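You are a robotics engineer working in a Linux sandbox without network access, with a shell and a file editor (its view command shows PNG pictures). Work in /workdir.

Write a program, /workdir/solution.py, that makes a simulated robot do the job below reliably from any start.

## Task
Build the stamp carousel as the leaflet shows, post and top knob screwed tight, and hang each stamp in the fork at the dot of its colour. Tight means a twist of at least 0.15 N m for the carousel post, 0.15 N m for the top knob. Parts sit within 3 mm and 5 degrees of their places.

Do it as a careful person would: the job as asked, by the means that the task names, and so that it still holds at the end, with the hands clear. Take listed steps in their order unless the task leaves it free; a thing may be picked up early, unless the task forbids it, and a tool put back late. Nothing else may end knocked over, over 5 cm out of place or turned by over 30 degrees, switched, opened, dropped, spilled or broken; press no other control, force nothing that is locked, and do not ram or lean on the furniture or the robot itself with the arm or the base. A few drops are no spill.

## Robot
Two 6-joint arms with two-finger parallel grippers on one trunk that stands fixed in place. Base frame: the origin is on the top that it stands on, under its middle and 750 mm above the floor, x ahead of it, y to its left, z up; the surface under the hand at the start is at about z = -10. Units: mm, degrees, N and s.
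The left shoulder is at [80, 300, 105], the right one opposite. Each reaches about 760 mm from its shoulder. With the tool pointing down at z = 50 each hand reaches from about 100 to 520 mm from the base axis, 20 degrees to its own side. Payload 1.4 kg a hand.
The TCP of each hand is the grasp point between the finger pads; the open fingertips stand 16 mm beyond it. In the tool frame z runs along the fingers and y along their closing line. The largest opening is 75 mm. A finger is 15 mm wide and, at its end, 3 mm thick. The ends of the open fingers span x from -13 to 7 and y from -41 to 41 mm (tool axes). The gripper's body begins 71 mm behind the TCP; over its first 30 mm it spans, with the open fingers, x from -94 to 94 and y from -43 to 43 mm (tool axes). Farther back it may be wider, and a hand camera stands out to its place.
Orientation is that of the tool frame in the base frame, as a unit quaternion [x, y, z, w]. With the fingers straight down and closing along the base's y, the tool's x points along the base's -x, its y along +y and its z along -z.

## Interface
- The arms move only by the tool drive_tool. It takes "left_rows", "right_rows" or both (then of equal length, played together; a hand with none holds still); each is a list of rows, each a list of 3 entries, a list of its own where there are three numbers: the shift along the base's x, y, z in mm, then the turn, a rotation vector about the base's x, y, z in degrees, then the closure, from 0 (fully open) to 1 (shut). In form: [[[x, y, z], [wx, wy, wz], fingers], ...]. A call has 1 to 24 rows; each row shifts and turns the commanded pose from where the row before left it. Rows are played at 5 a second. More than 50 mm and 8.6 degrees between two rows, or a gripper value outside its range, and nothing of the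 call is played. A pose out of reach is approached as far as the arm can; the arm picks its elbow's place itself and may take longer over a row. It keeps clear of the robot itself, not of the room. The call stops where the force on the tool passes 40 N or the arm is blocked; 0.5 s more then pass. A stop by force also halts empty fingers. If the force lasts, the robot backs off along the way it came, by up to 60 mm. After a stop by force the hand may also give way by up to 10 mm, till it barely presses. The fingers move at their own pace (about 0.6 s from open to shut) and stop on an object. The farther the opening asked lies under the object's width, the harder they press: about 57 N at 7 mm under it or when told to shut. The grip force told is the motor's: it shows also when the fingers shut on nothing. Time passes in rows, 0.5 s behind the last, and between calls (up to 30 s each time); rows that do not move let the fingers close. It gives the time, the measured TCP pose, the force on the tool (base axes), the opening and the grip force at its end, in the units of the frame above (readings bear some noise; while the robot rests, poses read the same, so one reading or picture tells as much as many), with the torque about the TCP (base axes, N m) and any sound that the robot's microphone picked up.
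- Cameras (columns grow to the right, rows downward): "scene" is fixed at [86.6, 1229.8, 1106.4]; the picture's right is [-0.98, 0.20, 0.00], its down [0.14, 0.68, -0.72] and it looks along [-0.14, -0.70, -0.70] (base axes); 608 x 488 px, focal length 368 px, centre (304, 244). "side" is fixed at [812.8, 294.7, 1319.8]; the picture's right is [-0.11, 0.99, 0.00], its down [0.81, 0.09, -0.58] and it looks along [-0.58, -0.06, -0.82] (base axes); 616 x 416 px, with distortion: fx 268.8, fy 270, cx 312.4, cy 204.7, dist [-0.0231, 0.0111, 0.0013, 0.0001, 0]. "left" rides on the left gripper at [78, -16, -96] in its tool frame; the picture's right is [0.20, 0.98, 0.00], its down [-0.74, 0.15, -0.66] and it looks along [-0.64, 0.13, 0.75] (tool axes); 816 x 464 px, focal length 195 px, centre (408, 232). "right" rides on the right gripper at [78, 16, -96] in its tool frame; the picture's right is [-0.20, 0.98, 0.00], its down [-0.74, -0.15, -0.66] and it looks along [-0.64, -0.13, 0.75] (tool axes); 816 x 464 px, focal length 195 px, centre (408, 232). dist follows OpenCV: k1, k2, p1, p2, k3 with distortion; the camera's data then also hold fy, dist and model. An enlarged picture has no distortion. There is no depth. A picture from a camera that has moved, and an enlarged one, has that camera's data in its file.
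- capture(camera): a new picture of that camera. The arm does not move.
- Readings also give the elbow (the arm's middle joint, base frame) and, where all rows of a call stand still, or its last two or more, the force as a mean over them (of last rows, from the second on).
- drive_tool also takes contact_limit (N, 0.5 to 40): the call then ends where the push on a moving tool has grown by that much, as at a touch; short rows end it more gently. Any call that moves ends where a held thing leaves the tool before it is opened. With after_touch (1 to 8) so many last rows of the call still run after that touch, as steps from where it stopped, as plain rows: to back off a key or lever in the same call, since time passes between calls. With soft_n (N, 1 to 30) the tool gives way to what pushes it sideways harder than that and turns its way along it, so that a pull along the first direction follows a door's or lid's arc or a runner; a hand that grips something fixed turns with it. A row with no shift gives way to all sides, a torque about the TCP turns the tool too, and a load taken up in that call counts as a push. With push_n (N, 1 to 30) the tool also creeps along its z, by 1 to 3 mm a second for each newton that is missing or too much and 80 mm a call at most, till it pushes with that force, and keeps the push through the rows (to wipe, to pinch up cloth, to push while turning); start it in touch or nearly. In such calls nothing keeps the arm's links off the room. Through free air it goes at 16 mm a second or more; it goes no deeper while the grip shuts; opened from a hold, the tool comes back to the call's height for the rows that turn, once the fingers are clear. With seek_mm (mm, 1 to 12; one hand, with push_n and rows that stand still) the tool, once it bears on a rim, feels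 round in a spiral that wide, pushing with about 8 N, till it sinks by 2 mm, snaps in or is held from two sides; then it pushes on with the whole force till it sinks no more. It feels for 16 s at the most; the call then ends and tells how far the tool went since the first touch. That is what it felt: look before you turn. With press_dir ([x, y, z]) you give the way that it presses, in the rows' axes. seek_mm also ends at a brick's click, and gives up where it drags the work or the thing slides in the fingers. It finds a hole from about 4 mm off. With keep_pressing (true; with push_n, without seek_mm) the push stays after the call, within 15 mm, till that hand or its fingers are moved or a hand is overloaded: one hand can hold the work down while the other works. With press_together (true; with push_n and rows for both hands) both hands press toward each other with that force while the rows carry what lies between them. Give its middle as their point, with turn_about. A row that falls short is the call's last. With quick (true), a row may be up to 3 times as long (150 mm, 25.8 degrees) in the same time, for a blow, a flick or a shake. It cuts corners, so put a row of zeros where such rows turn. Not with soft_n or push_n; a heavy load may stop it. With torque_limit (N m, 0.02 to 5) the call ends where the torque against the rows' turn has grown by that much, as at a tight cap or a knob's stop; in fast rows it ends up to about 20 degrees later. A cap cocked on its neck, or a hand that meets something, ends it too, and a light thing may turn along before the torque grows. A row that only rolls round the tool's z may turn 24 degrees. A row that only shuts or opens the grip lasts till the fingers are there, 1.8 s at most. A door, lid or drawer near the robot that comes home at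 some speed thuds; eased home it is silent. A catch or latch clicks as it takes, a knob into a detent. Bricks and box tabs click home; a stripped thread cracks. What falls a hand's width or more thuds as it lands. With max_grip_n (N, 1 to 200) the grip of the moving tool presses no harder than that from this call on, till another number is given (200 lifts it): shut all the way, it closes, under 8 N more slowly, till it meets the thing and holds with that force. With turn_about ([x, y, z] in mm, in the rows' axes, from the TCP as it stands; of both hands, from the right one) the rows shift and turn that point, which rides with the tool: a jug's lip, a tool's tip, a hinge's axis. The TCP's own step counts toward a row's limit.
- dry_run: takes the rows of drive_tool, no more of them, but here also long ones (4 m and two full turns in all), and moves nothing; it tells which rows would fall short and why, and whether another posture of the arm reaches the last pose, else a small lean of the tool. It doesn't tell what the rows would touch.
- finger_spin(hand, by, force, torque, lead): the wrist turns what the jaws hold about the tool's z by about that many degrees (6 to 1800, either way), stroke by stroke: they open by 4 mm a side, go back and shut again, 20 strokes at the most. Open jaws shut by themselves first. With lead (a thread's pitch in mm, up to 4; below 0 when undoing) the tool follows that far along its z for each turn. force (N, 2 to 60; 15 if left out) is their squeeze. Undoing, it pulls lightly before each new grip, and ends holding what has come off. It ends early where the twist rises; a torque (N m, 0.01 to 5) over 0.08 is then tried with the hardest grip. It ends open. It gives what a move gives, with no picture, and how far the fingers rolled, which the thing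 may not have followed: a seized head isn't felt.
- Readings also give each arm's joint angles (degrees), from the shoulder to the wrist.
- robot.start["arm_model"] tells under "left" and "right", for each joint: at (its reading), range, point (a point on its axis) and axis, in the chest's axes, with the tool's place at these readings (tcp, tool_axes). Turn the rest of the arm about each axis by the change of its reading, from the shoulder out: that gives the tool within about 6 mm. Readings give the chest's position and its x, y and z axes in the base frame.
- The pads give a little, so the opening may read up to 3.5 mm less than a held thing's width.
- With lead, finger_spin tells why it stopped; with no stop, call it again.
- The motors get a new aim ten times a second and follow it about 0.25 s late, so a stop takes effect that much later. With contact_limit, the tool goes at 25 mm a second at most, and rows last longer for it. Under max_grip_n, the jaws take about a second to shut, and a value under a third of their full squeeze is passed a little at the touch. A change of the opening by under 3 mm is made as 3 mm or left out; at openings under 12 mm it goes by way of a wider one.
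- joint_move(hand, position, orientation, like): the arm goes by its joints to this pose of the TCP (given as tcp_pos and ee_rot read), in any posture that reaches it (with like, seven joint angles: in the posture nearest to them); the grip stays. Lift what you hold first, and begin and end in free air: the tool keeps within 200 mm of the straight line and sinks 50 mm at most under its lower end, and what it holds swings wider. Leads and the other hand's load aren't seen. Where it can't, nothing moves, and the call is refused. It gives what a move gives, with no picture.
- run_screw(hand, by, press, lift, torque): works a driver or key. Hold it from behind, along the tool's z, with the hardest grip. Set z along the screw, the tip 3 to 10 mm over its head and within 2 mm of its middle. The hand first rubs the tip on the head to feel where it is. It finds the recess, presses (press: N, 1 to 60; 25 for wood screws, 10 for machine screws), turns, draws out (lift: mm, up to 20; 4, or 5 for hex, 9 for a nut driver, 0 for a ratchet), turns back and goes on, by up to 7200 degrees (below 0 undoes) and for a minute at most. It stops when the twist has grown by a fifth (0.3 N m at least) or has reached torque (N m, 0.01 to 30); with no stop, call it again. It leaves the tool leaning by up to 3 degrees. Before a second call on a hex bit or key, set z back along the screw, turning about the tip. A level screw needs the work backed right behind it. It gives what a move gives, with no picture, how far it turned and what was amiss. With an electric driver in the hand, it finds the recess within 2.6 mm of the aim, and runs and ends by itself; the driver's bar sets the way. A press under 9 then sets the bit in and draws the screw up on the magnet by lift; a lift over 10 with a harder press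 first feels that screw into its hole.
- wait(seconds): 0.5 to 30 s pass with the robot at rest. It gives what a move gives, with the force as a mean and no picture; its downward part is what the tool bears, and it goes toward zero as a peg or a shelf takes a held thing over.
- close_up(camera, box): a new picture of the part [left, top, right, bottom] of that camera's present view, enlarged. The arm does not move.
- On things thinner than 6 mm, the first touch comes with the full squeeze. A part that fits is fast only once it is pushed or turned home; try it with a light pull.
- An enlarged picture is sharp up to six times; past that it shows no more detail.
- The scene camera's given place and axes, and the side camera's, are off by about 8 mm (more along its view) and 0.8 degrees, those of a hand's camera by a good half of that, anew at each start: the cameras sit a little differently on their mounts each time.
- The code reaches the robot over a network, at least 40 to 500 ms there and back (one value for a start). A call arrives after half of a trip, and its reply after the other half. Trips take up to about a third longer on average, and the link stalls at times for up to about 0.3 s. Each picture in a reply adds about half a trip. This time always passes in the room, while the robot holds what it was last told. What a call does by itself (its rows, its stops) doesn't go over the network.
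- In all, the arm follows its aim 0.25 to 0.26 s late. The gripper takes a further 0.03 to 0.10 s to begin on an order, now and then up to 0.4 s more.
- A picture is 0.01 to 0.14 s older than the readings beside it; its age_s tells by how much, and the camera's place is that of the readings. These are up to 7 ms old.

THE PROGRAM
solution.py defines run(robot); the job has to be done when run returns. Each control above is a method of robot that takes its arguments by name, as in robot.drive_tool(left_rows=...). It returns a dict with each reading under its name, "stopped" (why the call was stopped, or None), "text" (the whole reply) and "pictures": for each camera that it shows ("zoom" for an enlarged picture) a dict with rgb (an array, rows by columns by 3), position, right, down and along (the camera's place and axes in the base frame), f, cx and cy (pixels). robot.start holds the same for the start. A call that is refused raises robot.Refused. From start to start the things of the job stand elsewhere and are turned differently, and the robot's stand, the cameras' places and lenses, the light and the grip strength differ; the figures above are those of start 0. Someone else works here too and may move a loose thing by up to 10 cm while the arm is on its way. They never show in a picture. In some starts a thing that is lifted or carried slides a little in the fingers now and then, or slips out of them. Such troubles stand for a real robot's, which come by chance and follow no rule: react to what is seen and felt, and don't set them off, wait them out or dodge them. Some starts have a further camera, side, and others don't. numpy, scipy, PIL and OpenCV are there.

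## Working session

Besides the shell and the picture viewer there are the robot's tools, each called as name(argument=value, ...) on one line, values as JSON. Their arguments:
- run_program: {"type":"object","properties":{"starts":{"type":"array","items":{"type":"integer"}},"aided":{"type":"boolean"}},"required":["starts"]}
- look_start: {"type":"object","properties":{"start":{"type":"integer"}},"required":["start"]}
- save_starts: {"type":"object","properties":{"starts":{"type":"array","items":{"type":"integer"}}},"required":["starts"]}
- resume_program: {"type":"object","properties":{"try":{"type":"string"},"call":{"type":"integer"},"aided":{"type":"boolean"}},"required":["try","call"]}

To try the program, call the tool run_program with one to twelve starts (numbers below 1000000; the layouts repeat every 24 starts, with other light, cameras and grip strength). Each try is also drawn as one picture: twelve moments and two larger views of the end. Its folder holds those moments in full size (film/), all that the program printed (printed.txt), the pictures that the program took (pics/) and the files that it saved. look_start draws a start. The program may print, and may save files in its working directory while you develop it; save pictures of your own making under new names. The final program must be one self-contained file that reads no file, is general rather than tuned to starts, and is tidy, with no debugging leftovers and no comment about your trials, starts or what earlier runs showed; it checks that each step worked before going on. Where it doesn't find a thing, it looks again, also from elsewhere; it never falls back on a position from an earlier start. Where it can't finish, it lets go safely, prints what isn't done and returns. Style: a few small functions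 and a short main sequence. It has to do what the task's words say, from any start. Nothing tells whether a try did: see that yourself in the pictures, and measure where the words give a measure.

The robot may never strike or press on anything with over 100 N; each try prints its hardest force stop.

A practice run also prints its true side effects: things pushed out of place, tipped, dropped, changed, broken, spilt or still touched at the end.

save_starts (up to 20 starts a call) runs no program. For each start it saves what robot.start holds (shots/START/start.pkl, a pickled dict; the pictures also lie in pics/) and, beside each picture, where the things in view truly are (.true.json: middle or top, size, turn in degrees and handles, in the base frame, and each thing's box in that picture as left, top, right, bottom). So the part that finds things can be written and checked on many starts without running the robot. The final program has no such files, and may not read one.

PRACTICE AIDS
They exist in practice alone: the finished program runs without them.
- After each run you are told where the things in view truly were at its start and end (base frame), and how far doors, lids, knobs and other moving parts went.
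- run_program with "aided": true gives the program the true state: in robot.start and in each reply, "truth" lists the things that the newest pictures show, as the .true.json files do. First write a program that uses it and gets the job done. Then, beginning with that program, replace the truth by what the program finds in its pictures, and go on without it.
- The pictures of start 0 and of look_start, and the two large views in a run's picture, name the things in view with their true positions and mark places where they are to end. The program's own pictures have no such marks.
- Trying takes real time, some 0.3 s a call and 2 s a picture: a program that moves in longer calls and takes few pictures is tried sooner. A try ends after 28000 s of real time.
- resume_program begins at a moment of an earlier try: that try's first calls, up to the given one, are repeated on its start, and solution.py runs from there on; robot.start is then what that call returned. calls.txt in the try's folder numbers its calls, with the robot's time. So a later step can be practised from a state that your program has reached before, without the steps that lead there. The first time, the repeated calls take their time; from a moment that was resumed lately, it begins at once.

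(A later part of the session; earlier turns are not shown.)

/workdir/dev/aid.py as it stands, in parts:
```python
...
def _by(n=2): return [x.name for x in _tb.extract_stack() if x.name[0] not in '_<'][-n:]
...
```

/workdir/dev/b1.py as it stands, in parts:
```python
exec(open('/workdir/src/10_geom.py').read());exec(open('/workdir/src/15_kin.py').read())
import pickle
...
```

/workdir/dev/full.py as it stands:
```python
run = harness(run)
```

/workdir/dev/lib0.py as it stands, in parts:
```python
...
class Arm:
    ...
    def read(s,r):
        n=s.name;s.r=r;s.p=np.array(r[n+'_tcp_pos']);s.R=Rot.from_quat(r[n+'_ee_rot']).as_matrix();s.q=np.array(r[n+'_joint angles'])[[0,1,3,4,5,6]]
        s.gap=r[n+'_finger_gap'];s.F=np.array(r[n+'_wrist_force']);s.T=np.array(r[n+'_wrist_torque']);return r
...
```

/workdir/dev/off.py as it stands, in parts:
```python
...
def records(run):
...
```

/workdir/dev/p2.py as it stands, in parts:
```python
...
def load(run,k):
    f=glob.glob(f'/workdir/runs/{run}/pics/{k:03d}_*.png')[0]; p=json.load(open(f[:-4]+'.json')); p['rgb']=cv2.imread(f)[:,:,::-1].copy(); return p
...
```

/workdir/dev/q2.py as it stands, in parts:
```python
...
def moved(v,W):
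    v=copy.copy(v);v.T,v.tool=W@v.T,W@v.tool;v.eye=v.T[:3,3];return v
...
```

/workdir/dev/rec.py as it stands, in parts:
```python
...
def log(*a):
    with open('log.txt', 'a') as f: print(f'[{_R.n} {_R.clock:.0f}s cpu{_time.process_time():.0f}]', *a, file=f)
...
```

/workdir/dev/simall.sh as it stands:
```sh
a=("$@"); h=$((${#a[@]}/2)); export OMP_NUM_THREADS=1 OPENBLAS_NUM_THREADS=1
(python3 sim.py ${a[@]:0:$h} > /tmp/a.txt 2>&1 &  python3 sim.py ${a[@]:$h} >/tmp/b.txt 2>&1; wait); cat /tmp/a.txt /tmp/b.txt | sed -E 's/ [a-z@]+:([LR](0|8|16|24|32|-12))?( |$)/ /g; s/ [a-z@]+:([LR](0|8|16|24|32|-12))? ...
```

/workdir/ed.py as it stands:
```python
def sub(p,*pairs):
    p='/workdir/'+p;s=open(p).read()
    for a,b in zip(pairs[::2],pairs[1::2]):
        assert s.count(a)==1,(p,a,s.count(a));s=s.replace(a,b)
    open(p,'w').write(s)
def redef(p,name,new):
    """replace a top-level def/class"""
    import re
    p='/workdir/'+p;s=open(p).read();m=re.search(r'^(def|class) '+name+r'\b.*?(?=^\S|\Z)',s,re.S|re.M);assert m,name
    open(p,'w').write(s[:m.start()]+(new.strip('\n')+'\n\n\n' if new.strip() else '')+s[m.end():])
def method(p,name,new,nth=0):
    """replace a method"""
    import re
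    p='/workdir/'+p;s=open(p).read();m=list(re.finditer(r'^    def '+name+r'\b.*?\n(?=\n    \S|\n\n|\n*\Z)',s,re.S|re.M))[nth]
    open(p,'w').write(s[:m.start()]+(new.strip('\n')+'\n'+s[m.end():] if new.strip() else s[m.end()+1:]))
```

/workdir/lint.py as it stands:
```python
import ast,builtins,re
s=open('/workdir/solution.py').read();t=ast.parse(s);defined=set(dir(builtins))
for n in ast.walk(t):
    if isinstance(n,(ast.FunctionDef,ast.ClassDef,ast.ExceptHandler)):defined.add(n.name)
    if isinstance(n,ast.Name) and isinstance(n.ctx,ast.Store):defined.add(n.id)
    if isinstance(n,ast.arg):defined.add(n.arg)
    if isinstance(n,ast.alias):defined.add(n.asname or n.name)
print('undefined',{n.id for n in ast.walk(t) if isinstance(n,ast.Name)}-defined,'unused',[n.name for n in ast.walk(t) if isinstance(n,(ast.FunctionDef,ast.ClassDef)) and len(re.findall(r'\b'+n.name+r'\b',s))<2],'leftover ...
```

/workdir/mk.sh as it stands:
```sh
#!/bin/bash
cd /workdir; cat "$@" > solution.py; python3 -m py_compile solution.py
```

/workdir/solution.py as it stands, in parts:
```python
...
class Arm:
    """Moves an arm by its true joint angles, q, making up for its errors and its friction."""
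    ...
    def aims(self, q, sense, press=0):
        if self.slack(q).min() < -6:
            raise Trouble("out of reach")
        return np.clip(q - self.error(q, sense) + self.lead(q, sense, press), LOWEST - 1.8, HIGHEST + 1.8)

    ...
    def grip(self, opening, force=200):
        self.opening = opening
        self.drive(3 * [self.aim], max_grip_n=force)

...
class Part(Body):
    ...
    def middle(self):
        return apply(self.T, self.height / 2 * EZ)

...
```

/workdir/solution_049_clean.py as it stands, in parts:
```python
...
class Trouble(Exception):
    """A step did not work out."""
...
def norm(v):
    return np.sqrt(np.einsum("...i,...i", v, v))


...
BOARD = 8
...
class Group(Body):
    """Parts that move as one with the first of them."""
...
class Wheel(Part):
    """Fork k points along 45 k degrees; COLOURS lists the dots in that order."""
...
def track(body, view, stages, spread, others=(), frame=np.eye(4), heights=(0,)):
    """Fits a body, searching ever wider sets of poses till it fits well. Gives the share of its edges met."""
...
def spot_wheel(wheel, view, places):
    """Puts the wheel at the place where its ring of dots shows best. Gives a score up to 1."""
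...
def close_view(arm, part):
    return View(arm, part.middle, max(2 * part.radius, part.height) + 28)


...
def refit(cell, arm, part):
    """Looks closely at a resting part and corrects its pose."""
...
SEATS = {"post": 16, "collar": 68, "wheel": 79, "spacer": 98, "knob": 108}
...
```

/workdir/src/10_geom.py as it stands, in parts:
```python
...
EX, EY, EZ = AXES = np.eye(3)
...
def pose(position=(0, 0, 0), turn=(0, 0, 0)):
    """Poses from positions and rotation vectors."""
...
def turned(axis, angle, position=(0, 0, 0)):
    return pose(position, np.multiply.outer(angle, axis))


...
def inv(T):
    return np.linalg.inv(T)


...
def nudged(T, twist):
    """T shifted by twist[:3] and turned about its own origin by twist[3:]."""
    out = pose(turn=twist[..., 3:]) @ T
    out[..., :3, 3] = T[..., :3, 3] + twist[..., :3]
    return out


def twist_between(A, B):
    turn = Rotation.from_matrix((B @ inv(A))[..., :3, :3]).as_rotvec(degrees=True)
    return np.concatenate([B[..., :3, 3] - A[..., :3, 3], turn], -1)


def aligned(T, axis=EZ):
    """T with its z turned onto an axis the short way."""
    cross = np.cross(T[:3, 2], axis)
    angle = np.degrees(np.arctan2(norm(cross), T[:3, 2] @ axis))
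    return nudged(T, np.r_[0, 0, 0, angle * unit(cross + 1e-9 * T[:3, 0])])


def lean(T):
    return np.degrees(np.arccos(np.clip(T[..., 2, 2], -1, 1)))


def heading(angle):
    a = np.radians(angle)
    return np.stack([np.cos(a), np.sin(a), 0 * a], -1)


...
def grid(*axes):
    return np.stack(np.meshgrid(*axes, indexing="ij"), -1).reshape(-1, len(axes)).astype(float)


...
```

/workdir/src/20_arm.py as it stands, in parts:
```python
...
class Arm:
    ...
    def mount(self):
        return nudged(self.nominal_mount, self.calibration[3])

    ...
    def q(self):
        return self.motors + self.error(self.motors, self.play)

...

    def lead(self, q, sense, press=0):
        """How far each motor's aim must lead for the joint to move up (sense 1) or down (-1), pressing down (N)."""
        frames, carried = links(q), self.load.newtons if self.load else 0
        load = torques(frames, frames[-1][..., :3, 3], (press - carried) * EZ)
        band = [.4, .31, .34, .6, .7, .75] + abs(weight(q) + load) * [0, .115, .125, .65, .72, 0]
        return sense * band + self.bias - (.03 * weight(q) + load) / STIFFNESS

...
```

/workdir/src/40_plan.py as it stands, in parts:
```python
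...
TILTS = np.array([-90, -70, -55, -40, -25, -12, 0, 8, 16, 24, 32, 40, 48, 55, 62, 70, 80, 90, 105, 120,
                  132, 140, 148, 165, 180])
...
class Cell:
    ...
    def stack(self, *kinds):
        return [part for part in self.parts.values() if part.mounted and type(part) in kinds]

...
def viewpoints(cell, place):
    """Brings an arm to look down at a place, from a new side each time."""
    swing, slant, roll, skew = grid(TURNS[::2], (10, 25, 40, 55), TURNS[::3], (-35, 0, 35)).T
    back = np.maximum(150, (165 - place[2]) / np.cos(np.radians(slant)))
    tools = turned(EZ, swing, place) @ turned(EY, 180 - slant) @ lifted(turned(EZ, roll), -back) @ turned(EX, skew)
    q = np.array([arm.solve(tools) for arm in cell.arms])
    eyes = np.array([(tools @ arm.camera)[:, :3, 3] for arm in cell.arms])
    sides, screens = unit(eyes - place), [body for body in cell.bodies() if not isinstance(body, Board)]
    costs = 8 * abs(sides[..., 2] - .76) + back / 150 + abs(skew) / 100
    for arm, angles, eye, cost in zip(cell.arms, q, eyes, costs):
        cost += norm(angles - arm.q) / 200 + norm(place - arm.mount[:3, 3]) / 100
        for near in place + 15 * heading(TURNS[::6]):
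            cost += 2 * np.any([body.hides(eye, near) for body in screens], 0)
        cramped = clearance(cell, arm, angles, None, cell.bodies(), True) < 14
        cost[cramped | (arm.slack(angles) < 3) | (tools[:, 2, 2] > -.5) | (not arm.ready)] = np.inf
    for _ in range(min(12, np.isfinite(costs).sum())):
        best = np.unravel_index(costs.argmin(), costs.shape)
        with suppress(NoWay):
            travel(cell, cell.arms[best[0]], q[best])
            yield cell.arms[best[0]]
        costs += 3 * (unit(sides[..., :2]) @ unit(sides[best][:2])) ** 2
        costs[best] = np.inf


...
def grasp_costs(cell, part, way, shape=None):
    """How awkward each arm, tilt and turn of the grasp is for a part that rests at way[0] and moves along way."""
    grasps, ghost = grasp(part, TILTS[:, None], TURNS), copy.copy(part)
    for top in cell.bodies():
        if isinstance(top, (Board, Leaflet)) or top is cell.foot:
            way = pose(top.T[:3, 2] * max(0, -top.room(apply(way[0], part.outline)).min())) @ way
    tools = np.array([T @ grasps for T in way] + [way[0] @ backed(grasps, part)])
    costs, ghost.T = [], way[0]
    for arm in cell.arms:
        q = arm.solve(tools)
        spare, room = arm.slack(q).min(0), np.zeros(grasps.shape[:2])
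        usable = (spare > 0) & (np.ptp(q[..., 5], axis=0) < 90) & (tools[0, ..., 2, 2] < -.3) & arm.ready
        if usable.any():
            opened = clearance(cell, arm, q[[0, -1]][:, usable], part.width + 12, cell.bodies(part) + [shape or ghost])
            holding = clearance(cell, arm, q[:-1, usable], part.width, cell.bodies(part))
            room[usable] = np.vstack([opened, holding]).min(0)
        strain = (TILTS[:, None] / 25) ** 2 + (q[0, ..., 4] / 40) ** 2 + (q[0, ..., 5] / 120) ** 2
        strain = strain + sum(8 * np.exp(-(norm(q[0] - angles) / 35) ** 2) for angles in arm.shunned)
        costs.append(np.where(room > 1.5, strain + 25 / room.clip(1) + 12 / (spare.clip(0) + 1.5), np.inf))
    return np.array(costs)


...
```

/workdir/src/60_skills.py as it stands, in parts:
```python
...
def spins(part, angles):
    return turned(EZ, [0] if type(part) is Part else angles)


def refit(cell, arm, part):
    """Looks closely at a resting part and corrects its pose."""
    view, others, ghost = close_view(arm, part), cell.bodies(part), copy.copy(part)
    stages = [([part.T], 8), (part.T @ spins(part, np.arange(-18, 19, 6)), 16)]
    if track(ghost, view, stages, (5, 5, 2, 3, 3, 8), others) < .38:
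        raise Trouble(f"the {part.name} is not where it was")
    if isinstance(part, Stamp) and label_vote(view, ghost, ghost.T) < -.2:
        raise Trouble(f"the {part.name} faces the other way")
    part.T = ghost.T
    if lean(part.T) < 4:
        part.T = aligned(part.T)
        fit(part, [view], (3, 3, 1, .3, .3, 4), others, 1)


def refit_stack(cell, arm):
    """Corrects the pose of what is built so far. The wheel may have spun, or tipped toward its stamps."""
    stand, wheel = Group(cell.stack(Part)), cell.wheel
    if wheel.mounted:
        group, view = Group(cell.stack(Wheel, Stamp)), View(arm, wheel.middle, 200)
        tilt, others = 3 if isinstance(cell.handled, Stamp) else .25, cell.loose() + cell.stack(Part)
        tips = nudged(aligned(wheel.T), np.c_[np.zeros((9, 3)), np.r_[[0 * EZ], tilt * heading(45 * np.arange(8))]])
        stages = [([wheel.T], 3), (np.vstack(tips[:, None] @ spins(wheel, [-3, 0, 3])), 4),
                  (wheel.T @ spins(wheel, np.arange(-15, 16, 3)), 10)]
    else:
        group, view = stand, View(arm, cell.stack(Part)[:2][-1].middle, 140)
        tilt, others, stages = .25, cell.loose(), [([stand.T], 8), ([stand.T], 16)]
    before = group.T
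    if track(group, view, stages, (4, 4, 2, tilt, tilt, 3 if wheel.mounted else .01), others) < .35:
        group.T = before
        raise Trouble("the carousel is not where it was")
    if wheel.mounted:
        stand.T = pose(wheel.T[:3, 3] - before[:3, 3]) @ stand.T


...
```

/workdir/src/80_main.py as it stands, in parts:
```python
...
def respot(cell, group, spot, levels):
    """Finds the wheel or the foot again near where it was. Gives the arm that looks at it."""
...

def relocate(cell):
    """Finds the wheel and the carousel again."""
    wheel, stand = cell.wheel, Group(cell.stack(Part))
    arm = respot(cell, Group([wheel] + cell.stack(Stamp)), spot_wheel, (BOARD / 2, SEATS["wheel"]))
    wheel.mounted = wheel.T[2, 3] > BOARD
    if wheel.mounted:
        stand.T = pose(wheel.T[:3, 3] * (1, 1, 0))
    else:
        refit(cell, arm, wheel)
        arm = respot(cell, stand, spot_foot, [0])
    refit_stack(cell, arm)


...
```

View /tmp/m.png

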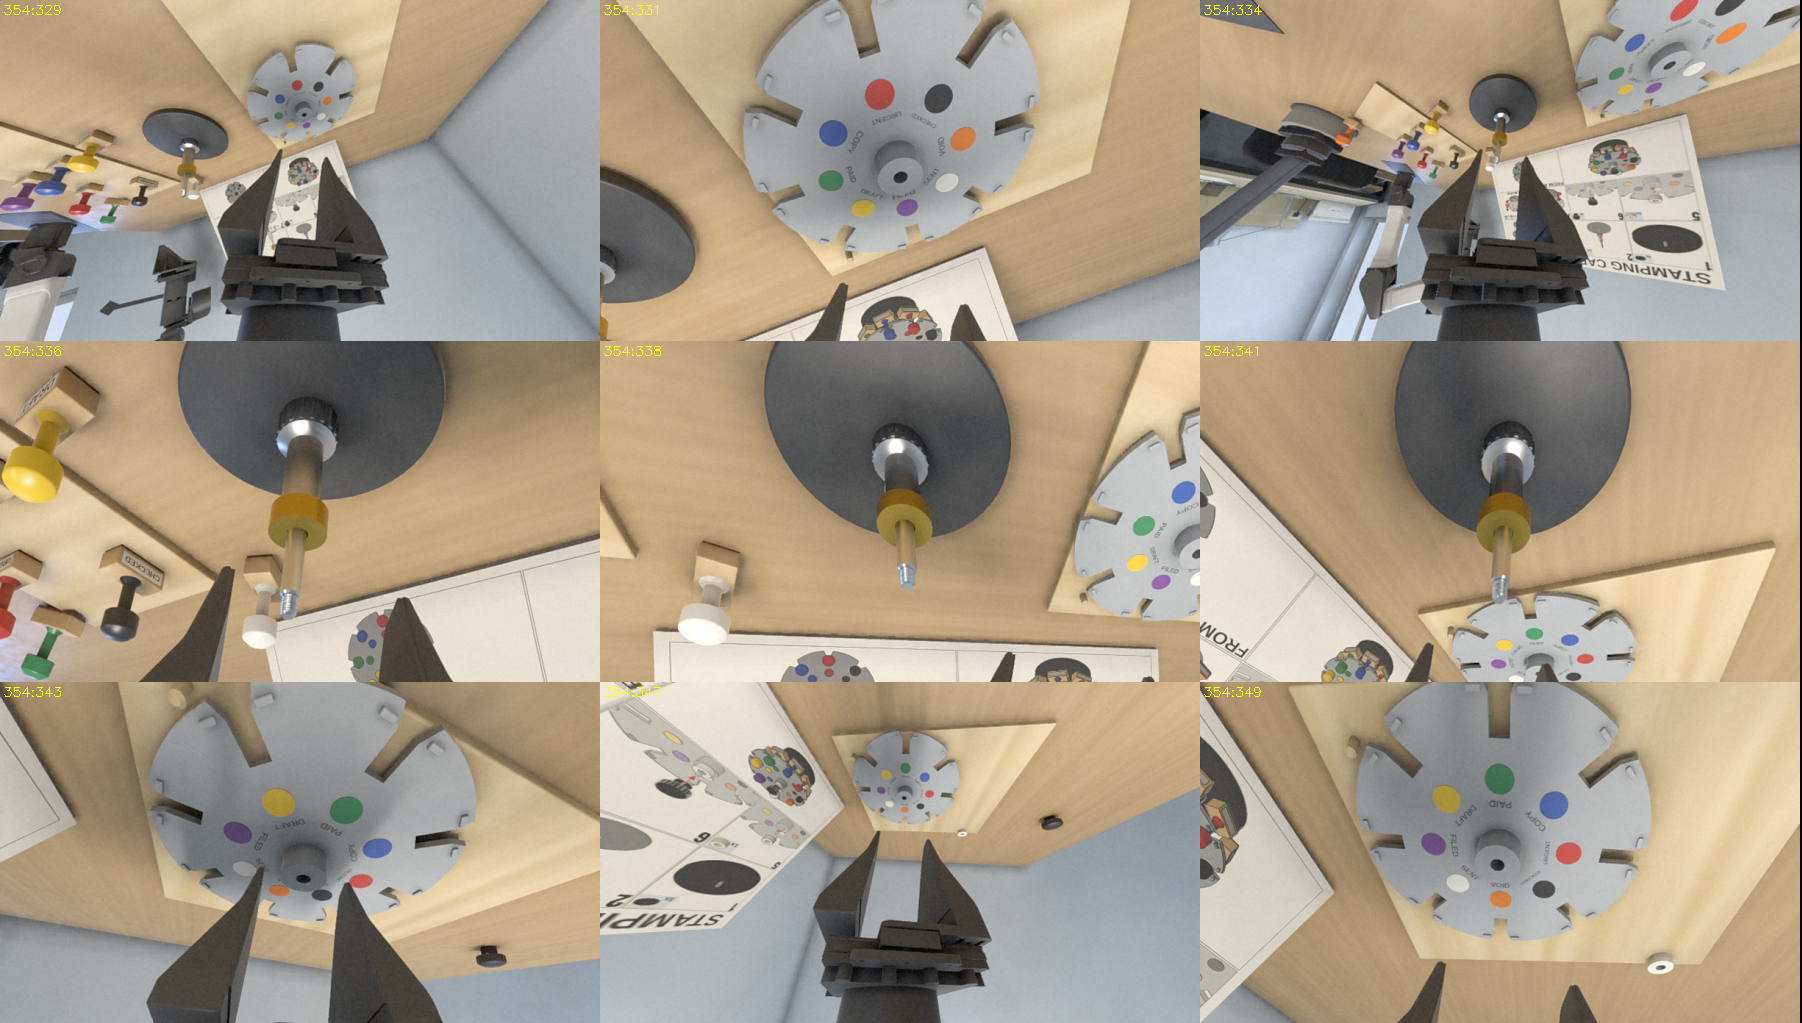

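```bash
cd /workdir && python3 - <<'E'
from ed import *
sub('src/10_geom.py','''def lean(T):''','''def tipped(T, angle):
    """T as it is, and tipped to eight sides."""
    return nudged(T, np.c_[np.zeros((9, 3)), np.r_[[0 * EZ], angle * heading(45 * np.arange(8))]])


def lean(T):''')
sub('src/60_skills.py','''        tips = nudged(aligned(wheel.T), np.c_[np.zeros((9, 3)), np.r_[[0 * EZ], tilt * heading(45 * np.arange(8))]])
        stages = [([wheel.T], 3), (np.vstack(tips[:, None] @ spins(wheel, [-3, 0, 3])), 4),
''','''        stages = [([wheel.T], 3), (np.vstack(tipped(aligned(wheel.T), tilt)[:, None] @ spins(wheel, [-3, 0, 3])), 4),
''','''    if lean(part.T) < 4:
''','''    if lean(part.T) < min(4, 150 / part.radius):
''')
E
cat > dev/q3.py <<'E'
from q2 import *
D=[]
for f,d,T in pickle.load(open('/tmp/wheels.pkl','rb')):
    v=object.__new__(View);vars(v).update(d)
    if f!='336_zoom':D.append((f,v,T))
wh=[d for d in D if 'zoom' not in d[0]];zo=[d for d in D if 'zoom' in d[0]];rng=np.random.default_rng(int(sys.argv[1]))
for k in range(24):
    tilt=rng.choice([0,4,8,12,16,20]);z=rng.choice([0,8])+89*np.sin(np.radians(tilt));Tw=pose((400,100,z),tilt*heading(rng.uniform(0,360)))@turned(EZ,rng.uniform(0,360))
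    _,a,Ta=wh[rng.integers(len(wh))];_,b,Tb=zo[rng.integers(len(zo))];a,b=moved(a,Tw@inv(Ta)),moved(b,Tw@turned(EZ,0)@inv(Tb))
    w=Wheel();s=spot_wheel(w,a,np.r_[400+rng.uniform(0,4),100+rng.uniform(0,4),0]+grid(*2*[np.arange(-140,141,4)],(12,79)));e=twist_between(Tw,w.T);t0=time.time()
    sh=track(w,b,[(tipped(w.T,x),21) for x in(5,12)],(20,20,20,9,9,9),heights=range(-15,26,5))
    print(tilt,round(z),'spot',round(s,2),e.round(),'share',round(sh,2),twist_between(Tw,w.T).round(1),round(time.time()-t0,1),flush=True)
E
cd dev; (python3 q3.py 1 >/tmp/a.txt & python3 q3.py 2 > /tmp/b.txt; wait); sort -n /tmp/a.txt /tmp/b.txt
```

```text
0 0 spot 0.77 [ 4.  4. 12.  0.  0. -4.] share 0.93 [ 0. -0.  0. -0.  0. -0.] 0.3
0 0 spot 0.82 [-7. -5. 12.  0.  0. -3.] share 0.92 [-0. -0.  0.  0.  0. -0.] 0.3
0 0 spot 0.89 [-3.  6. 12.  0.  0. -3.] share 0.94 [-0. -0. -0.  0. -0.  0.] 0.3
0 8 spot 0.82 [ 2. -3.  4.  0.  0.  3.] share 0.94 [-0. -0. -0.  0.  0.  0.] 0.3
0 8 spot 0.83 [ 2. -0.  4.  0.  0.  3.] share 0.93 [ 0. -0.  0. -0.  0.  0.] 0.3
0 8 spot 0.84 [ 3.  1.  4.  0.  0. -3.] share 0.93 [ 0.  0. -0. -0. -0. -0.] 0.3
0 8 spot 0.84 [-3. -2.  4.  0.  0.  1.] share 0.93 [-0.  0.  0. -0.  0. -0.] 0.3
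0 8 spot 0.88 [ 4. -1.  4.  0.  0.  3.] share 0.94 [-0.  0. -0. -0.  0. -0.] 0.3
4 14 spot 0.77 [-2. -1. -2.  0. -4.  4.] share 0.94 [ 0. -0.  0.  0.  0.  0.] 0.3
4 14 spot 0.82 [-2.  1. -2. -2.  3. -1.] share 0.94 [ 0.  0. -0.  0.  0. -0.] 0.3
4 14 spot 0.87 [-4.  1. -2.  1. -4. -3.] share 0.92 [ 0. -0.  0. -0.  0. -0.] 0.3
4 14 spot 0.9 [ 3.  2. -2.  3. -2.  0.] share 0.94 [-0.  0.  0. -0. -0. -0.] 0.3
4 14 spot 0.9 [-1. -2. -2. -3. -3. -0.] share 0.95 [ 0. -0.  0. -0. -0. -0.] 0.3
4 6 spot 0.83 [ 4. -5.  6. -4. -1. -1.] share 0.94 [ 0.  0. -0.  0.  0.  0.] 0.3
8 12 spot 0.69 [-0. -2. -0. -7. -4.  7.] share 0.21 [  9.8 -14.6  15.7  -6.4   0.8   6.3] 0.6
8 12 spot 0.78 [ 2. -0. -0.  8. -2.  4.] share 0.94 [-0. -0. -0.  0.  0. -0.] 0.3
8 12 spot 0.8 [-2.  1. -0. -8.  1.  3.] share 0.93 [ 0.  0. -0.  0.  0.  0.] 0.6
8 12 spot 0.81 [ 3. -1. -0.  8.  2.  6.] share 0.26 [-3.6 -0.2  4.6  2.5  2.   3.7] 0.5
8 12 spot 0.82 [ 1.  2. -0.  5.  6. -2.] share 0.92 [-0. -0.  0.  0.  0. -0.] 0.3
8 12 spot 0.82 [-0. -1. -0. -3. -7.  1.] share 0.94 [-0.  0. -0.  0.  0. -0.] 0.3
8 20 spot 0.71 [ 6.  8. -8. -6. -5. -8.] share 0.22 [ 2.9 10.9 -8.7 -6.6 -3.8 -7.4] 0.6
8 20 spot 0.74 [-0. -5. -8.  2. -8.  7.] share 0.25 [ 4.3  2.5  5.2 -0.2 -2.1  6.6] 0.5
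8 20 spot 0.87 [ 7. -0. -8.  7. -3.  4.] share 0.72 [ 0.1 -0.  -0.1  0.1  0.1  0.1] 0.3
8 20 spot 0.87 [-7. -2. -8. -8.  2.  2.] share 0.93 [-0.  0. -0. -0. -0. -0.] 0.3
12 19 spot 0.5 [  3.   1.  -7. -12.  -1.   2.] share 0.93 [-0. -0.  0. -0. -0. -0.] 0.5
12 19 spot 0.67 [ 3. -2. -7.  8.  9. -2.] share 0.94 [-0.  0.  0. -0. -0.  0.] 0.5
12 27 spot 0.74 [  6. -11. -15.  11.  -4.   2.] share 0.81 [ 0. -0. -0.  0. -0.  0.] 0.3
12 27 spot 0.9 [ -4.   2. -15.  10.   6.  -4.] share 0.5 [ 0.  -0.  -0.   0.2 -0.4 -1.8] 0.6
16 25 spot 0.56 [  9.  -2. -13.  -4.  16.  -1.] share 0.94 [ 0. -0. -0. -0. -0.  0.] 0.6
16 25 spot 0.61 [  8.  -1. -13.   8.  14.   1.] share 0.3 [-5.5  4.9  6.  -1.1  3.9 -0.9] 0.6
16 33 spot 0.46 [ 17.  -0. -21.   2.  16.   3.] share 0.5 [-1.6 -1.   1.7 -0.3  0.9  0.5] 0.6
16 33 spot 0.55 [ -3. -17. -21.   0. -16.   6.] share 0.26 [-6.5 -3.4 -2.3  0.4 -3.3  5.4] 0.6
16 33 spot 0.63 [-14.  -3. -21. -16.  -1.   1.] share 0.93 [ 0.  0.  0. -0.  0.  0.] 0.6
16 33 spot 0.87 [  8.   5. -21.  14.   8.   3.] share 0.94 [ 0. -0. -0. -0.  0. -0.] 0.6
20 30 spot 0.39 [ 11.  10. -18. -15.  14.  -2.] share 0.27 [-0.9 -2.3 -1.6 -5.4  4.1 -2.5] 0.6
20 30 spot 0.45 [-32. -44.  49. -18.   9.   1.] share 0.15 [-16.5 -64.9  49.3 -18.2  14.2   2.4] 0.6
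20 30 spot 0.46 [ -6.  15. -18.   4. -20. -14.] share 0.2 [  4.    2.   -2.6   2.2 -14.8 -12.9] 0.6
20 30 spot 0.5 [ -6.   8. -18.   2. -20.  -0.] share 0.28 [ 0.6 -0.4  0.4  0.4 -6.1  0. ] 0.6
20 30 spot 0.59 [  0.  11. -18. -10. -17. -10.] share 0.19 [  6.    2.4  -4.3  -4.4 -16.4 -12. ] 0.6
20 30 spot 0.72 [ -2.   7. -18.  -1. -20.  -7.] share 0.19 [  3.7  -1.2   6.3   2.6 -16.5  -8.1] 0.6
20 30 spot 0.88 [  2.  -3. -18. -19.  -7.   0.] share 0.2 [ -1.2  -2.3 -12.2 -12.5  -4.5  -1.2] 0.6
20 38 spot 0.4 [-49. -47.  41. -14.  15. -13.] share 0.16 [-37.  -26.   30.4  -9.5  11.8 -12.3] 0.7
20 38 spot 0.41 [ 18. -63.  41. -20.  -5. -18.] share 0.14 [  6.1 -42.3  30.4 -14.3  -4.4 -18.3] 0.7
20 38 spot 0.44 [ -8.  22. -26. -15.  13.  11.] share 0.19 [  0.2  12.6 -35.6 -15.4   8.4  11.5] 0.6
20 38 spot 0.49 [17. 41. 41. 20. -0. -1.] share 0.15 [16.9 28.8 31.9 20.5  6.2 -2.8] 0.6
20 38 spot 0.59 [ -4.  14. -26.  19.   6.   3.] share 0.22 [-1.   1.5  1.2 14.7  9.1  1.4] 0.6
20 38 spot 0.6 [ -2.  13. -26.  13.  15.   5.] share 0.19 [-2.3  6.6 -6.1 13.1 11.5  6.3] 0.6
20 38 spot 0.71 [-10.   3. -26.  -3.  20.   4.] share 0.22 [-10.   -1.7 -34.3   2.   16.7   4.8] 0.6
```

```bash
cd /workdir/dev; sed -i 's/\[(tipped(w.T,x),21) for x in(5,12)\]/[(np.vstack(tipped(w.T,x)[:,None]@spins(w,range(-12,13,4))),21) for x in(5,11,17)]/' q3.py; (python3 q3.py 1 >/tmp/a.txt & python3 q3.py 2 > /tmp/b.txt; wait); sort -n /tmp/a.txt /tmp/b.txt | tail -34
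```

```text
8 12 spot 0.69 [-0. -2. -0. -7. -4.  7.] share 0.92 [ 0. -0.  0. -0.  0. -0.] 2.0
8 12 spot 0.78 [ 2. -0. -0.  8. -2.  4.] share 0.93 [-0. -0. -0.  0.  0. -0.] 1.8
8 12 spot 0.8 [-2.  1. -0. -8.  1.  3.] share 0.93 [-0. -0.  0.  0.  0. -0.] 2.0
8 12 spot 0.81 [ 3. -1. -0.  8.  2.  6.] share 0.93 [-0. -0.  0.  0. -0. -0.] 1.6
8 12 spot 0.82 [ 1.  2. -0.  5.  6. -2.] share 0.93 [ 0.  0.  0.  0.  0. -0.] 2.0
8 12 spot 0.82 [-0. -1. -0. -3. -7.  1.] share 0.94 [-0.  0. -0.  0.  0. -0.] 2.1
8 20 spot 0.71 [ 6.  8. -8. -6. -5. -8.] share 0.93 [-0. -0.  0. -0.  0. -0.] 2.1
8 20 spot 0.74 [-0. -5. -8.  2. -8.  7.] share 0.93 [ 0.  0.  0. -0. -0. -0.] 1.5
8 20 spot 0.87 [ 7. -0. -8.  7. -3.  4.] share 0.94 [-0. -0.  0.  0. -0. -0.] 2.0
8 20 spot 0.87 [-7. -2. -8. -8.  2.  2.] share 0.93 [-0.  0. -0. -0. -0. -0.] 2.0
12 19 spot 0.5 [  3.   1.  -7. -12.  -1.   2.] share 0.94 [-0. -0. -0. -0.  0.  0.] 3.2
12 19 spot 0.67 [ 3. -2. -7.  8.  9. -2.] share 0.93 [-0.  0.  0. -0. -0. -0.] 3.3
12 27 spot 0.74 [  6. -11. -15.  11.  -4.   2.] share 0.81 [ 0. -0. -0.  0. -0.  0.] 2.0
12 27 spot 0.9 [ -4.   2. -15.  10.   6.  -4.] share 0.94 [-0.  0. -0.  0.  0. -0.] 1.7
16 25 spot 0.56 [  9.  -2. -13.  -4.  16.  -1.] share 0.94 [-0. -0.  0. -0.  0. -0.] 4.0
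16 25 spot 0.61 [  8.  -1. -13.   8.  14.   1.] share 0.7 [-0.8  0.9  0.7  0.1  0.1  0. ] 4.2
16 33 spot 0.46 [ 17.  -0. -21.   2.  16.   3.] share 0.94 [-0. -0.  0.  0. -0.  0.] 4.0
16 33 spot 0.55 [ -3. -17. -21.   0. -16.   6.] share 0.93 [-0. -0.  0. -0.  0. -0.] 4.1
16 33 spot 0.63 [-14.  -3. -21. -16.  -1.   1.] share 0.94 [ 0.  0.  0. -0.  0. -0.] 4.1
16 33 spot 0.87 [  8.   5. -21.  14.   8.   3.] share 0.94 [ 0.  0.  0.  0. -0. -0.] 4.2
20 30 spot 0.39 [ 11.  10. -18. -15.  14.  -2.] share 0.93 [-0. -0.  0. -0.  0. -0.] 5.9
20 30 spot 0.45 [-32. -44.  49. -18.   9.   1.] share 0.15 [-16.5 -64.9  49.3 -18.2  14.2   2.4] 6.4
20 30 spot 0.46 [ -6.  15. -18.   4. -20. -14.] share 0.7 [ 0.   0.1  0.2  0.3 -0.1 -0.1] 6.2
20 30 spot 0.5 [ -6.   8. -18.   2. -20.  -0.] share 0.94 [ 0.  0. -0.  0.  0. -0.] 5.8
20 30 spot 0.59 [  0.  11. -18. -10. -17. -10.] share 0.93 [ 0. -0.  0. -0. -0. -0.] 5.8
20 30 spot 0.72 [ -2.   7. -18.  -1. -20.  -7.] share 0.94 [ 0.  0. -0.  0. -0. -0.] 5.7
20 30 spot 0.88 [  2.  -3. -18. -19.  -7.   0.] share 0.94 [ 0. -0.  0. -0. -0. -0.] 5.9
20 38 spot 0.4 [-49. -47.  41. -14.  15. -13.] share 0.55 [-21.3 -22.3  58.5 -31.4  14.2 -15.3] 6.2
20 38 spot 0.41 [ 18. -63.  41. -20.  -5. -18.] share 0.38 [ 11.4 -33.4  59.1 -29.4 -20.8  -6.3] 6.2
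20 38 spot 0.44 [ -8.  22. -26. -15.  13.  11.] share 0.94 [-0.  0.  0.  0.  0.  0.] 6.2
20 38 spot 0.49 [17. 41. 41. 20. -0. -1.] share 0.15 [16.9 28.8 31.9 20.5  6.2 -2.8] 6.5
20 38 spot 0.59 [ -4.  14. -26.  19.   6.   3.] share 0.94 [-0.  0. -0.  0.  0. -0.] 5.3
20 38 spot 0.6 [ -2.  13. -26.  13.  15.   5.] share 0.94 [ 0.  0. -0.  0.  0. -0.] 5.8
20 38 spot 0.71 [-10.   3. -26.  -3.  20.   4.] share 0.94 [ 0.  0.  0. -0.  0.  0.] 5.9
```

```bash
cd /workdir && python3 - <<'E'
from ed import *
sub('src/80_main.py','''    arm = respot(cell, Group([wheel] + cell.stack(Stamp)), spot_wheel, (BOARD / 2, SEATS["wheel"]))
    wheel.mounted = wheel.T[2, 3] > BOARD
''','''    arm = respot(cell, Group([wheel] + cell.stack(Stamp)), spot_wheel, levels)
    wheel.mounted = wheel.T[2, 3] == levels[0]
''','''    wheel, stand = cell.wheel, Group(cell.stack(Part))
''','''    wheel, stand = cell.wheel, Group(cell.stack(Part))
    levels = [SEATS["wheel"]] if wheel.done else [SEATS["wheel"], BOARD, BOARD + 22]
''','''        refit(cell, arm, wheel)
''','''        refit_fallen(cell, arm, wheel)
''','''def relocate(cell):''','''def refit_fallen(cell, arm, wheel):
    """Measures the wheel where it may lie aslant on other things."""
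    stages = [(np.vstack(tipped(wheel.T, angle)[:, None] @ spins(wheel, np.arange(-12, 13, 4))), 21)
              for angle in (5, 11, 17, 23)]
    if track(wheel, close_view(arm, wheel), stages, 6 * [15], cell.stack(Part), heights=np.arange(-20, 21, 5)) < .55:
        raise Trouble("cannot make out how the wheel lies")


def relocate(cell):''')
sub('src/80_main.py','wheel.mounted = wheel.T[2, 3] == levels[0]','wheel.mounted = wheel.T[2, 3] > SEATS["collar"]')
sub('src/20_arm.py','''    def lead(self''','''    def aversion(self, q):
        """About how many setbacks there were with the arm near these angles."""
        return sum(np.exp(-(norm(q - angles) / 35) ** 2) for angles in self.shunned)

    def lead(self''')
sub('src/40_plan.py','''        strain = (TILTS[:, None] / 25) ** 2 + (q[0, ..., 4] / 40) ** 2 + (q[0, ..., 5] / 120) ** 2
        strain = strain + sum(8 * np.exp(-(norm(q[0] - angles) / 35) ** 2) for angles in arm.shunned)
''','''        strain = (TILTS[:, None] / 25) ** 2 + norm(q[0, ..., 4:] / (40, 120)) ** 2 + 8 * arm.aversion(q[0])
''','''        cost += norm(angles - arm.q) / 200 + norm(place - arm.mount[:3, 3]) / 100
''','''        cost += norm(angles - arm.q) / 200 + norm(place - arm.mount[:3, 3]) / 100 + arm.aversion(angles)
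''')
E
cat src/15_kin.py | sed -n 20,56p
cat > dev/q4.py <<'E'
from off import *
for d in sorted(glob.glob('/workdir/runs/*/log.txt')):
    run=d.split('/')[-2];L=open(d).read().split('\n')
    for i,l in enumerate(L):
        if 'TROUBLE' in l and 'left the tool' in l:
            n=int(l[1:].split()[0]);R={x[0]:x for x in records(run)};r=R[n][3];h='left' if 'left hand' in l else 'right';p=[R[k][3] for k in range(n) if h+'_tcp_pos' in R[k][3]][-1]
            print(run,[x for x in L[:i] if 'BEGIN' in x][-1].split('BEGIN')[1],l.split('stopped in')[1][:7],len(R[n][2][h+'_rows']),np.round(p[h+'_tcp_pos']),np.round(r[h+'_tcp_pos']),l[-50:])
E
cd dev; python3 q4.py; cd ..; grep -h "left the tool" runs/*/printed.txt | cut -c1-70 | sort | uniq -c
```

```text
def joints(T):
    """The angles that give a tool pose; the elbow comes out straight where it is too far."""
    W = T @ inv(FLANGE)
    wrist = W[..., :3, 3]
    swing = bearing(wrist)
    R = turned(EZ, -swing) @ W
    pitch = np.arctan2(-R[..., 2, 0], R[..., 0, 0])
    yaw = np.arcsin(np.clip(R[..., 1, 0], -1, 1))
    roll = np.arctan2(-R[..., 1, 2], R[..., 1, 1])
    out = norm(wrist[..., :2]) - 20 - 74 * np.cos(pitch)
    up = wrist[..., 2] + 74 * np.sin(pitch)
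    upper, fore = 264, np.hypot(245, 60)
    bend = np.arccos(np.clip((out ** 2 + up ** 2 - upper ** 2 - fore ** 2) / (2 * upper * fore), -1, 1))
    shoulder = np.arctan2(out, up) - np.arctan2(fore * np.sin(bend), upper + fore * np.cos(bend))
    elbow = bend - np.arctan2(245, 60)
    angles = np.radians(swing), shoulder, elbow, pitch - shoulder - elbow, yaw, roll
    return np.degrees(np.stack(angles, -1))


def slack(q):
    return np.minimum(q - LOWEST, HIGHEST - q).min(-1)


def torques(frames, point, force, carried_by=6):
    """The joints' torques (N m) under a force at a point."""
    moments = [(np.cross(point - T[..., :3, 3], force) * (T[..., :3, :3] @ axis)).sum(-1)
               for T, (_, axis) in zip(frames, JOINTS)]
    return np.stack(moments, -1) / 1000 * (np.arange(6) < carried_by)


def weight(q):
    frames = links(q)
    return sum(torques(frames, frames[i][..., :3, :] @ (*centre, 1), -9.81 * mass * EZ, i + 1)
               for i, (mass, centre) in enumerate(MASSES) if mass)


025_start0  install yellow stamp  row 8  8 [279.  92.  80.] [400.  94.  82.] t_aside', 'put_down', 'travel', 'follow', 'drive']
025_start8  install post  row 7  9 [510. 214.  49.] [513. 213.  82.] ch', 'pick', 'line', 'through', 'follow', 'drive']
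028_start6  install post  row 5  21 [389.  -8.  66.] [378. -16.  65.]  'install', 'screw', 'through', 'follow', 'drive']
028_start6  install post  row 3  3 [375.  -2.  63.] [370.  -2.  61.] ', 'attempt', 'install', 'screw', 'grip', 'drive']
028_start6  install post  row 5  21 [379.   9.  60.] [383.  10.  62.]  'install', 'screw', 'through', 'follow', 'drive']
031_start0  install wheel  row 7  13 [557. 335.  51.] [402. 241. 154.]  'stack_on', 'fetch', 'travel', 'follow', 'drive']
031_start14  install post  row 10 21 [535.  94.  37.] [421. 182.  77.] t_aside', 'put_down', 'travel', 'follow', 'drive']
031_start15  install purple stamp  row 5  18 [128.  50.  96.] [188.  27. 111.] ll', 'hang', 'fetch', 'travel', 'follow', 'drive']
034_start37  install post  row 6  20 [532. 113.  43.] [489. 193.  66.] t_aside', 'put_down', 'travel', 'follow', 'drive']
034_start37  install purple stamp  row 6  8 [169.  -5.  72.] [171.  -6. 101.] ch', 'pick', 'line', 'through', 'follow', 'drive']
043_start329  install collar  row 7  8 [515. 185.  22.] [515. 186.  52.] ch', 'pick', 'line', 'through', 'follow', 'drive']
043_start329  install collar  row 6  9 [509. 144.  18.] [510. 144.  46.] ch', 'pick', 'line', 'through', 'follow', 'drive']
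043_start329  install orange stamp  row 4  21 [ 93.  14. 100.] [118.  26. 199.] ll', 'hang', 'fetch', 'travel', 'follow', 'drive']
048_start334  install collar  row 5  21 [487. 232.  40.] [445. 204.  74.]  'stack_on', 'fetch', 'travel', 'follow', 'drive']
048_start347  install post  row 6  15 [558.  53.  44.] [478. 186.  93.] t_aside', 'put_down', 'travel', 'follow', 'drive']
048_start347  install wheel  row 5  14 [577. 243.  48.] [484. 157. 146.]  'stack_on', 'fetch', 'travel', 'follow', 'drive']
048_start350  install post  row 7  8 [310. 328.  26.] [306. 330.  48.] ch', 'pick', 'line', 'through', 'follow', 'drive']
      1 Setback with the black stamp: stopped in row 6 (left hand): the held t
      1 Setback with the collar: stopped in row 5 (left hand): the held thing 
      1 Setback with the collar: stopped in row 5 (right hand): the held thing
      1 Setback with the collar: stopped in row 6 (left hand): the held thing 
      1 Setback with the collar: stopped in row 7 (left hand): the held thing 
      1 Setback with the collar: stopped in row 8 (right hand): the held thing
      2 Setback with the green stamp: stopped in row 5 (left hand): the held t
      1 Setback with the orange stamp: stopped in row 4 (left hand): the held 
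      1 Setback with the post: stopped in row 10 (left hand): the held thing l
      1 Setback with the post: stopped in row 3 (left hand): the held thing le
      2 Setback with the post: stopped in row 5 (right hand): the held thing l
      2 Setback with the post: stopped in row 6 (left hand): the held thing le
      2 Setback with the post: stopped in row 7 (left hand): the held thing le
      1 Setback with the post: stopped in row 8 (left hand): the held thing le
      1 Setback with the post: stopped in row 9 (left hand): the held thing le
      1 Setback with the purple stamp: stopped in row 5 (left hand): the held 
      1 Setback with the purple stamp: stopped in row 6 (left hand): the held 
      2 Setback with the wheel: stopped in row 5 (left hand): the held thing l
      1 Setback with the wheel: stopped in row 5 (right hand): the held thing 
      1 Setback with the wheel: stopped in row 7 (left hand): the held thing l
      1 Setback with the yellow stamp: stopped in row 8 (left hand): the held 
```

```bash
cd /workdir && cat > dev/drop.py <<'E'
_D = dict(seen=set(), at=None, rng=None)
_row, _dr2 = Arm.row, Arm.drive
def _row2(s, aim):
    if _D['at'] is not None:
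        _D['at'] -= 1
        if _D['at'] < 0: s.opening = s.load.width + 8
    return _row(s, aim)
def _drive2(s, aims, **k):
    if _D['rng'] is None: _D['rng'] = np.random.default_rng(int(abs(s.motors).sum() * 1000))
    if s.load and 'travel' in _by(4) and s.load.name not in _D['seen'] and len(aims) > 8:
        _D['seen'].add(s.load.name)
        if _D['rng'].random() < (.4 if isinstance(s.load, Stamp) else .6 if s.load.name == 'post' else .9):
            r = _D['at'] = int(_D['rng'].integers(0, 3)); log('DROP', s.load.name, r, s.load.middle.round())
            try: _dr2(s, aims[:r + 5], **k)
            finally: _D['at'] = None
            s.grip(0, 40); s.commands.clear()
            raise Trouble('practice drop')
    return _dr2(s, aims, **k)
Arm.row, Arm.drive = _row2, _drive2
_print = print
def print(*a, **k):
    if k or 'practice drop' not in str(a): _print(*a, **k)
E
./mk.sh src/*.py; python3 lint.py; awk 'length>120{print FILENAME": "FNR}' solution.py; (cd dev; bash simall.sh 3 5 | tail -3); ./mk.sh src/*.py dev/rec.py dev/aid.py dev/drop.py dev/full.py; df -h /workdir | tail -1
```

```text
undefined set() unused ['run'] leftovers []
The post is tightened with 0.40 N m.
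The knob is tightened with 0.40 N m.
5  pos:(bluR8)(blaR8)R24R0 kno:R32R16 yel:(whiR8)R8 6s
/dev/vda        252G   19G   63G  23% /
```

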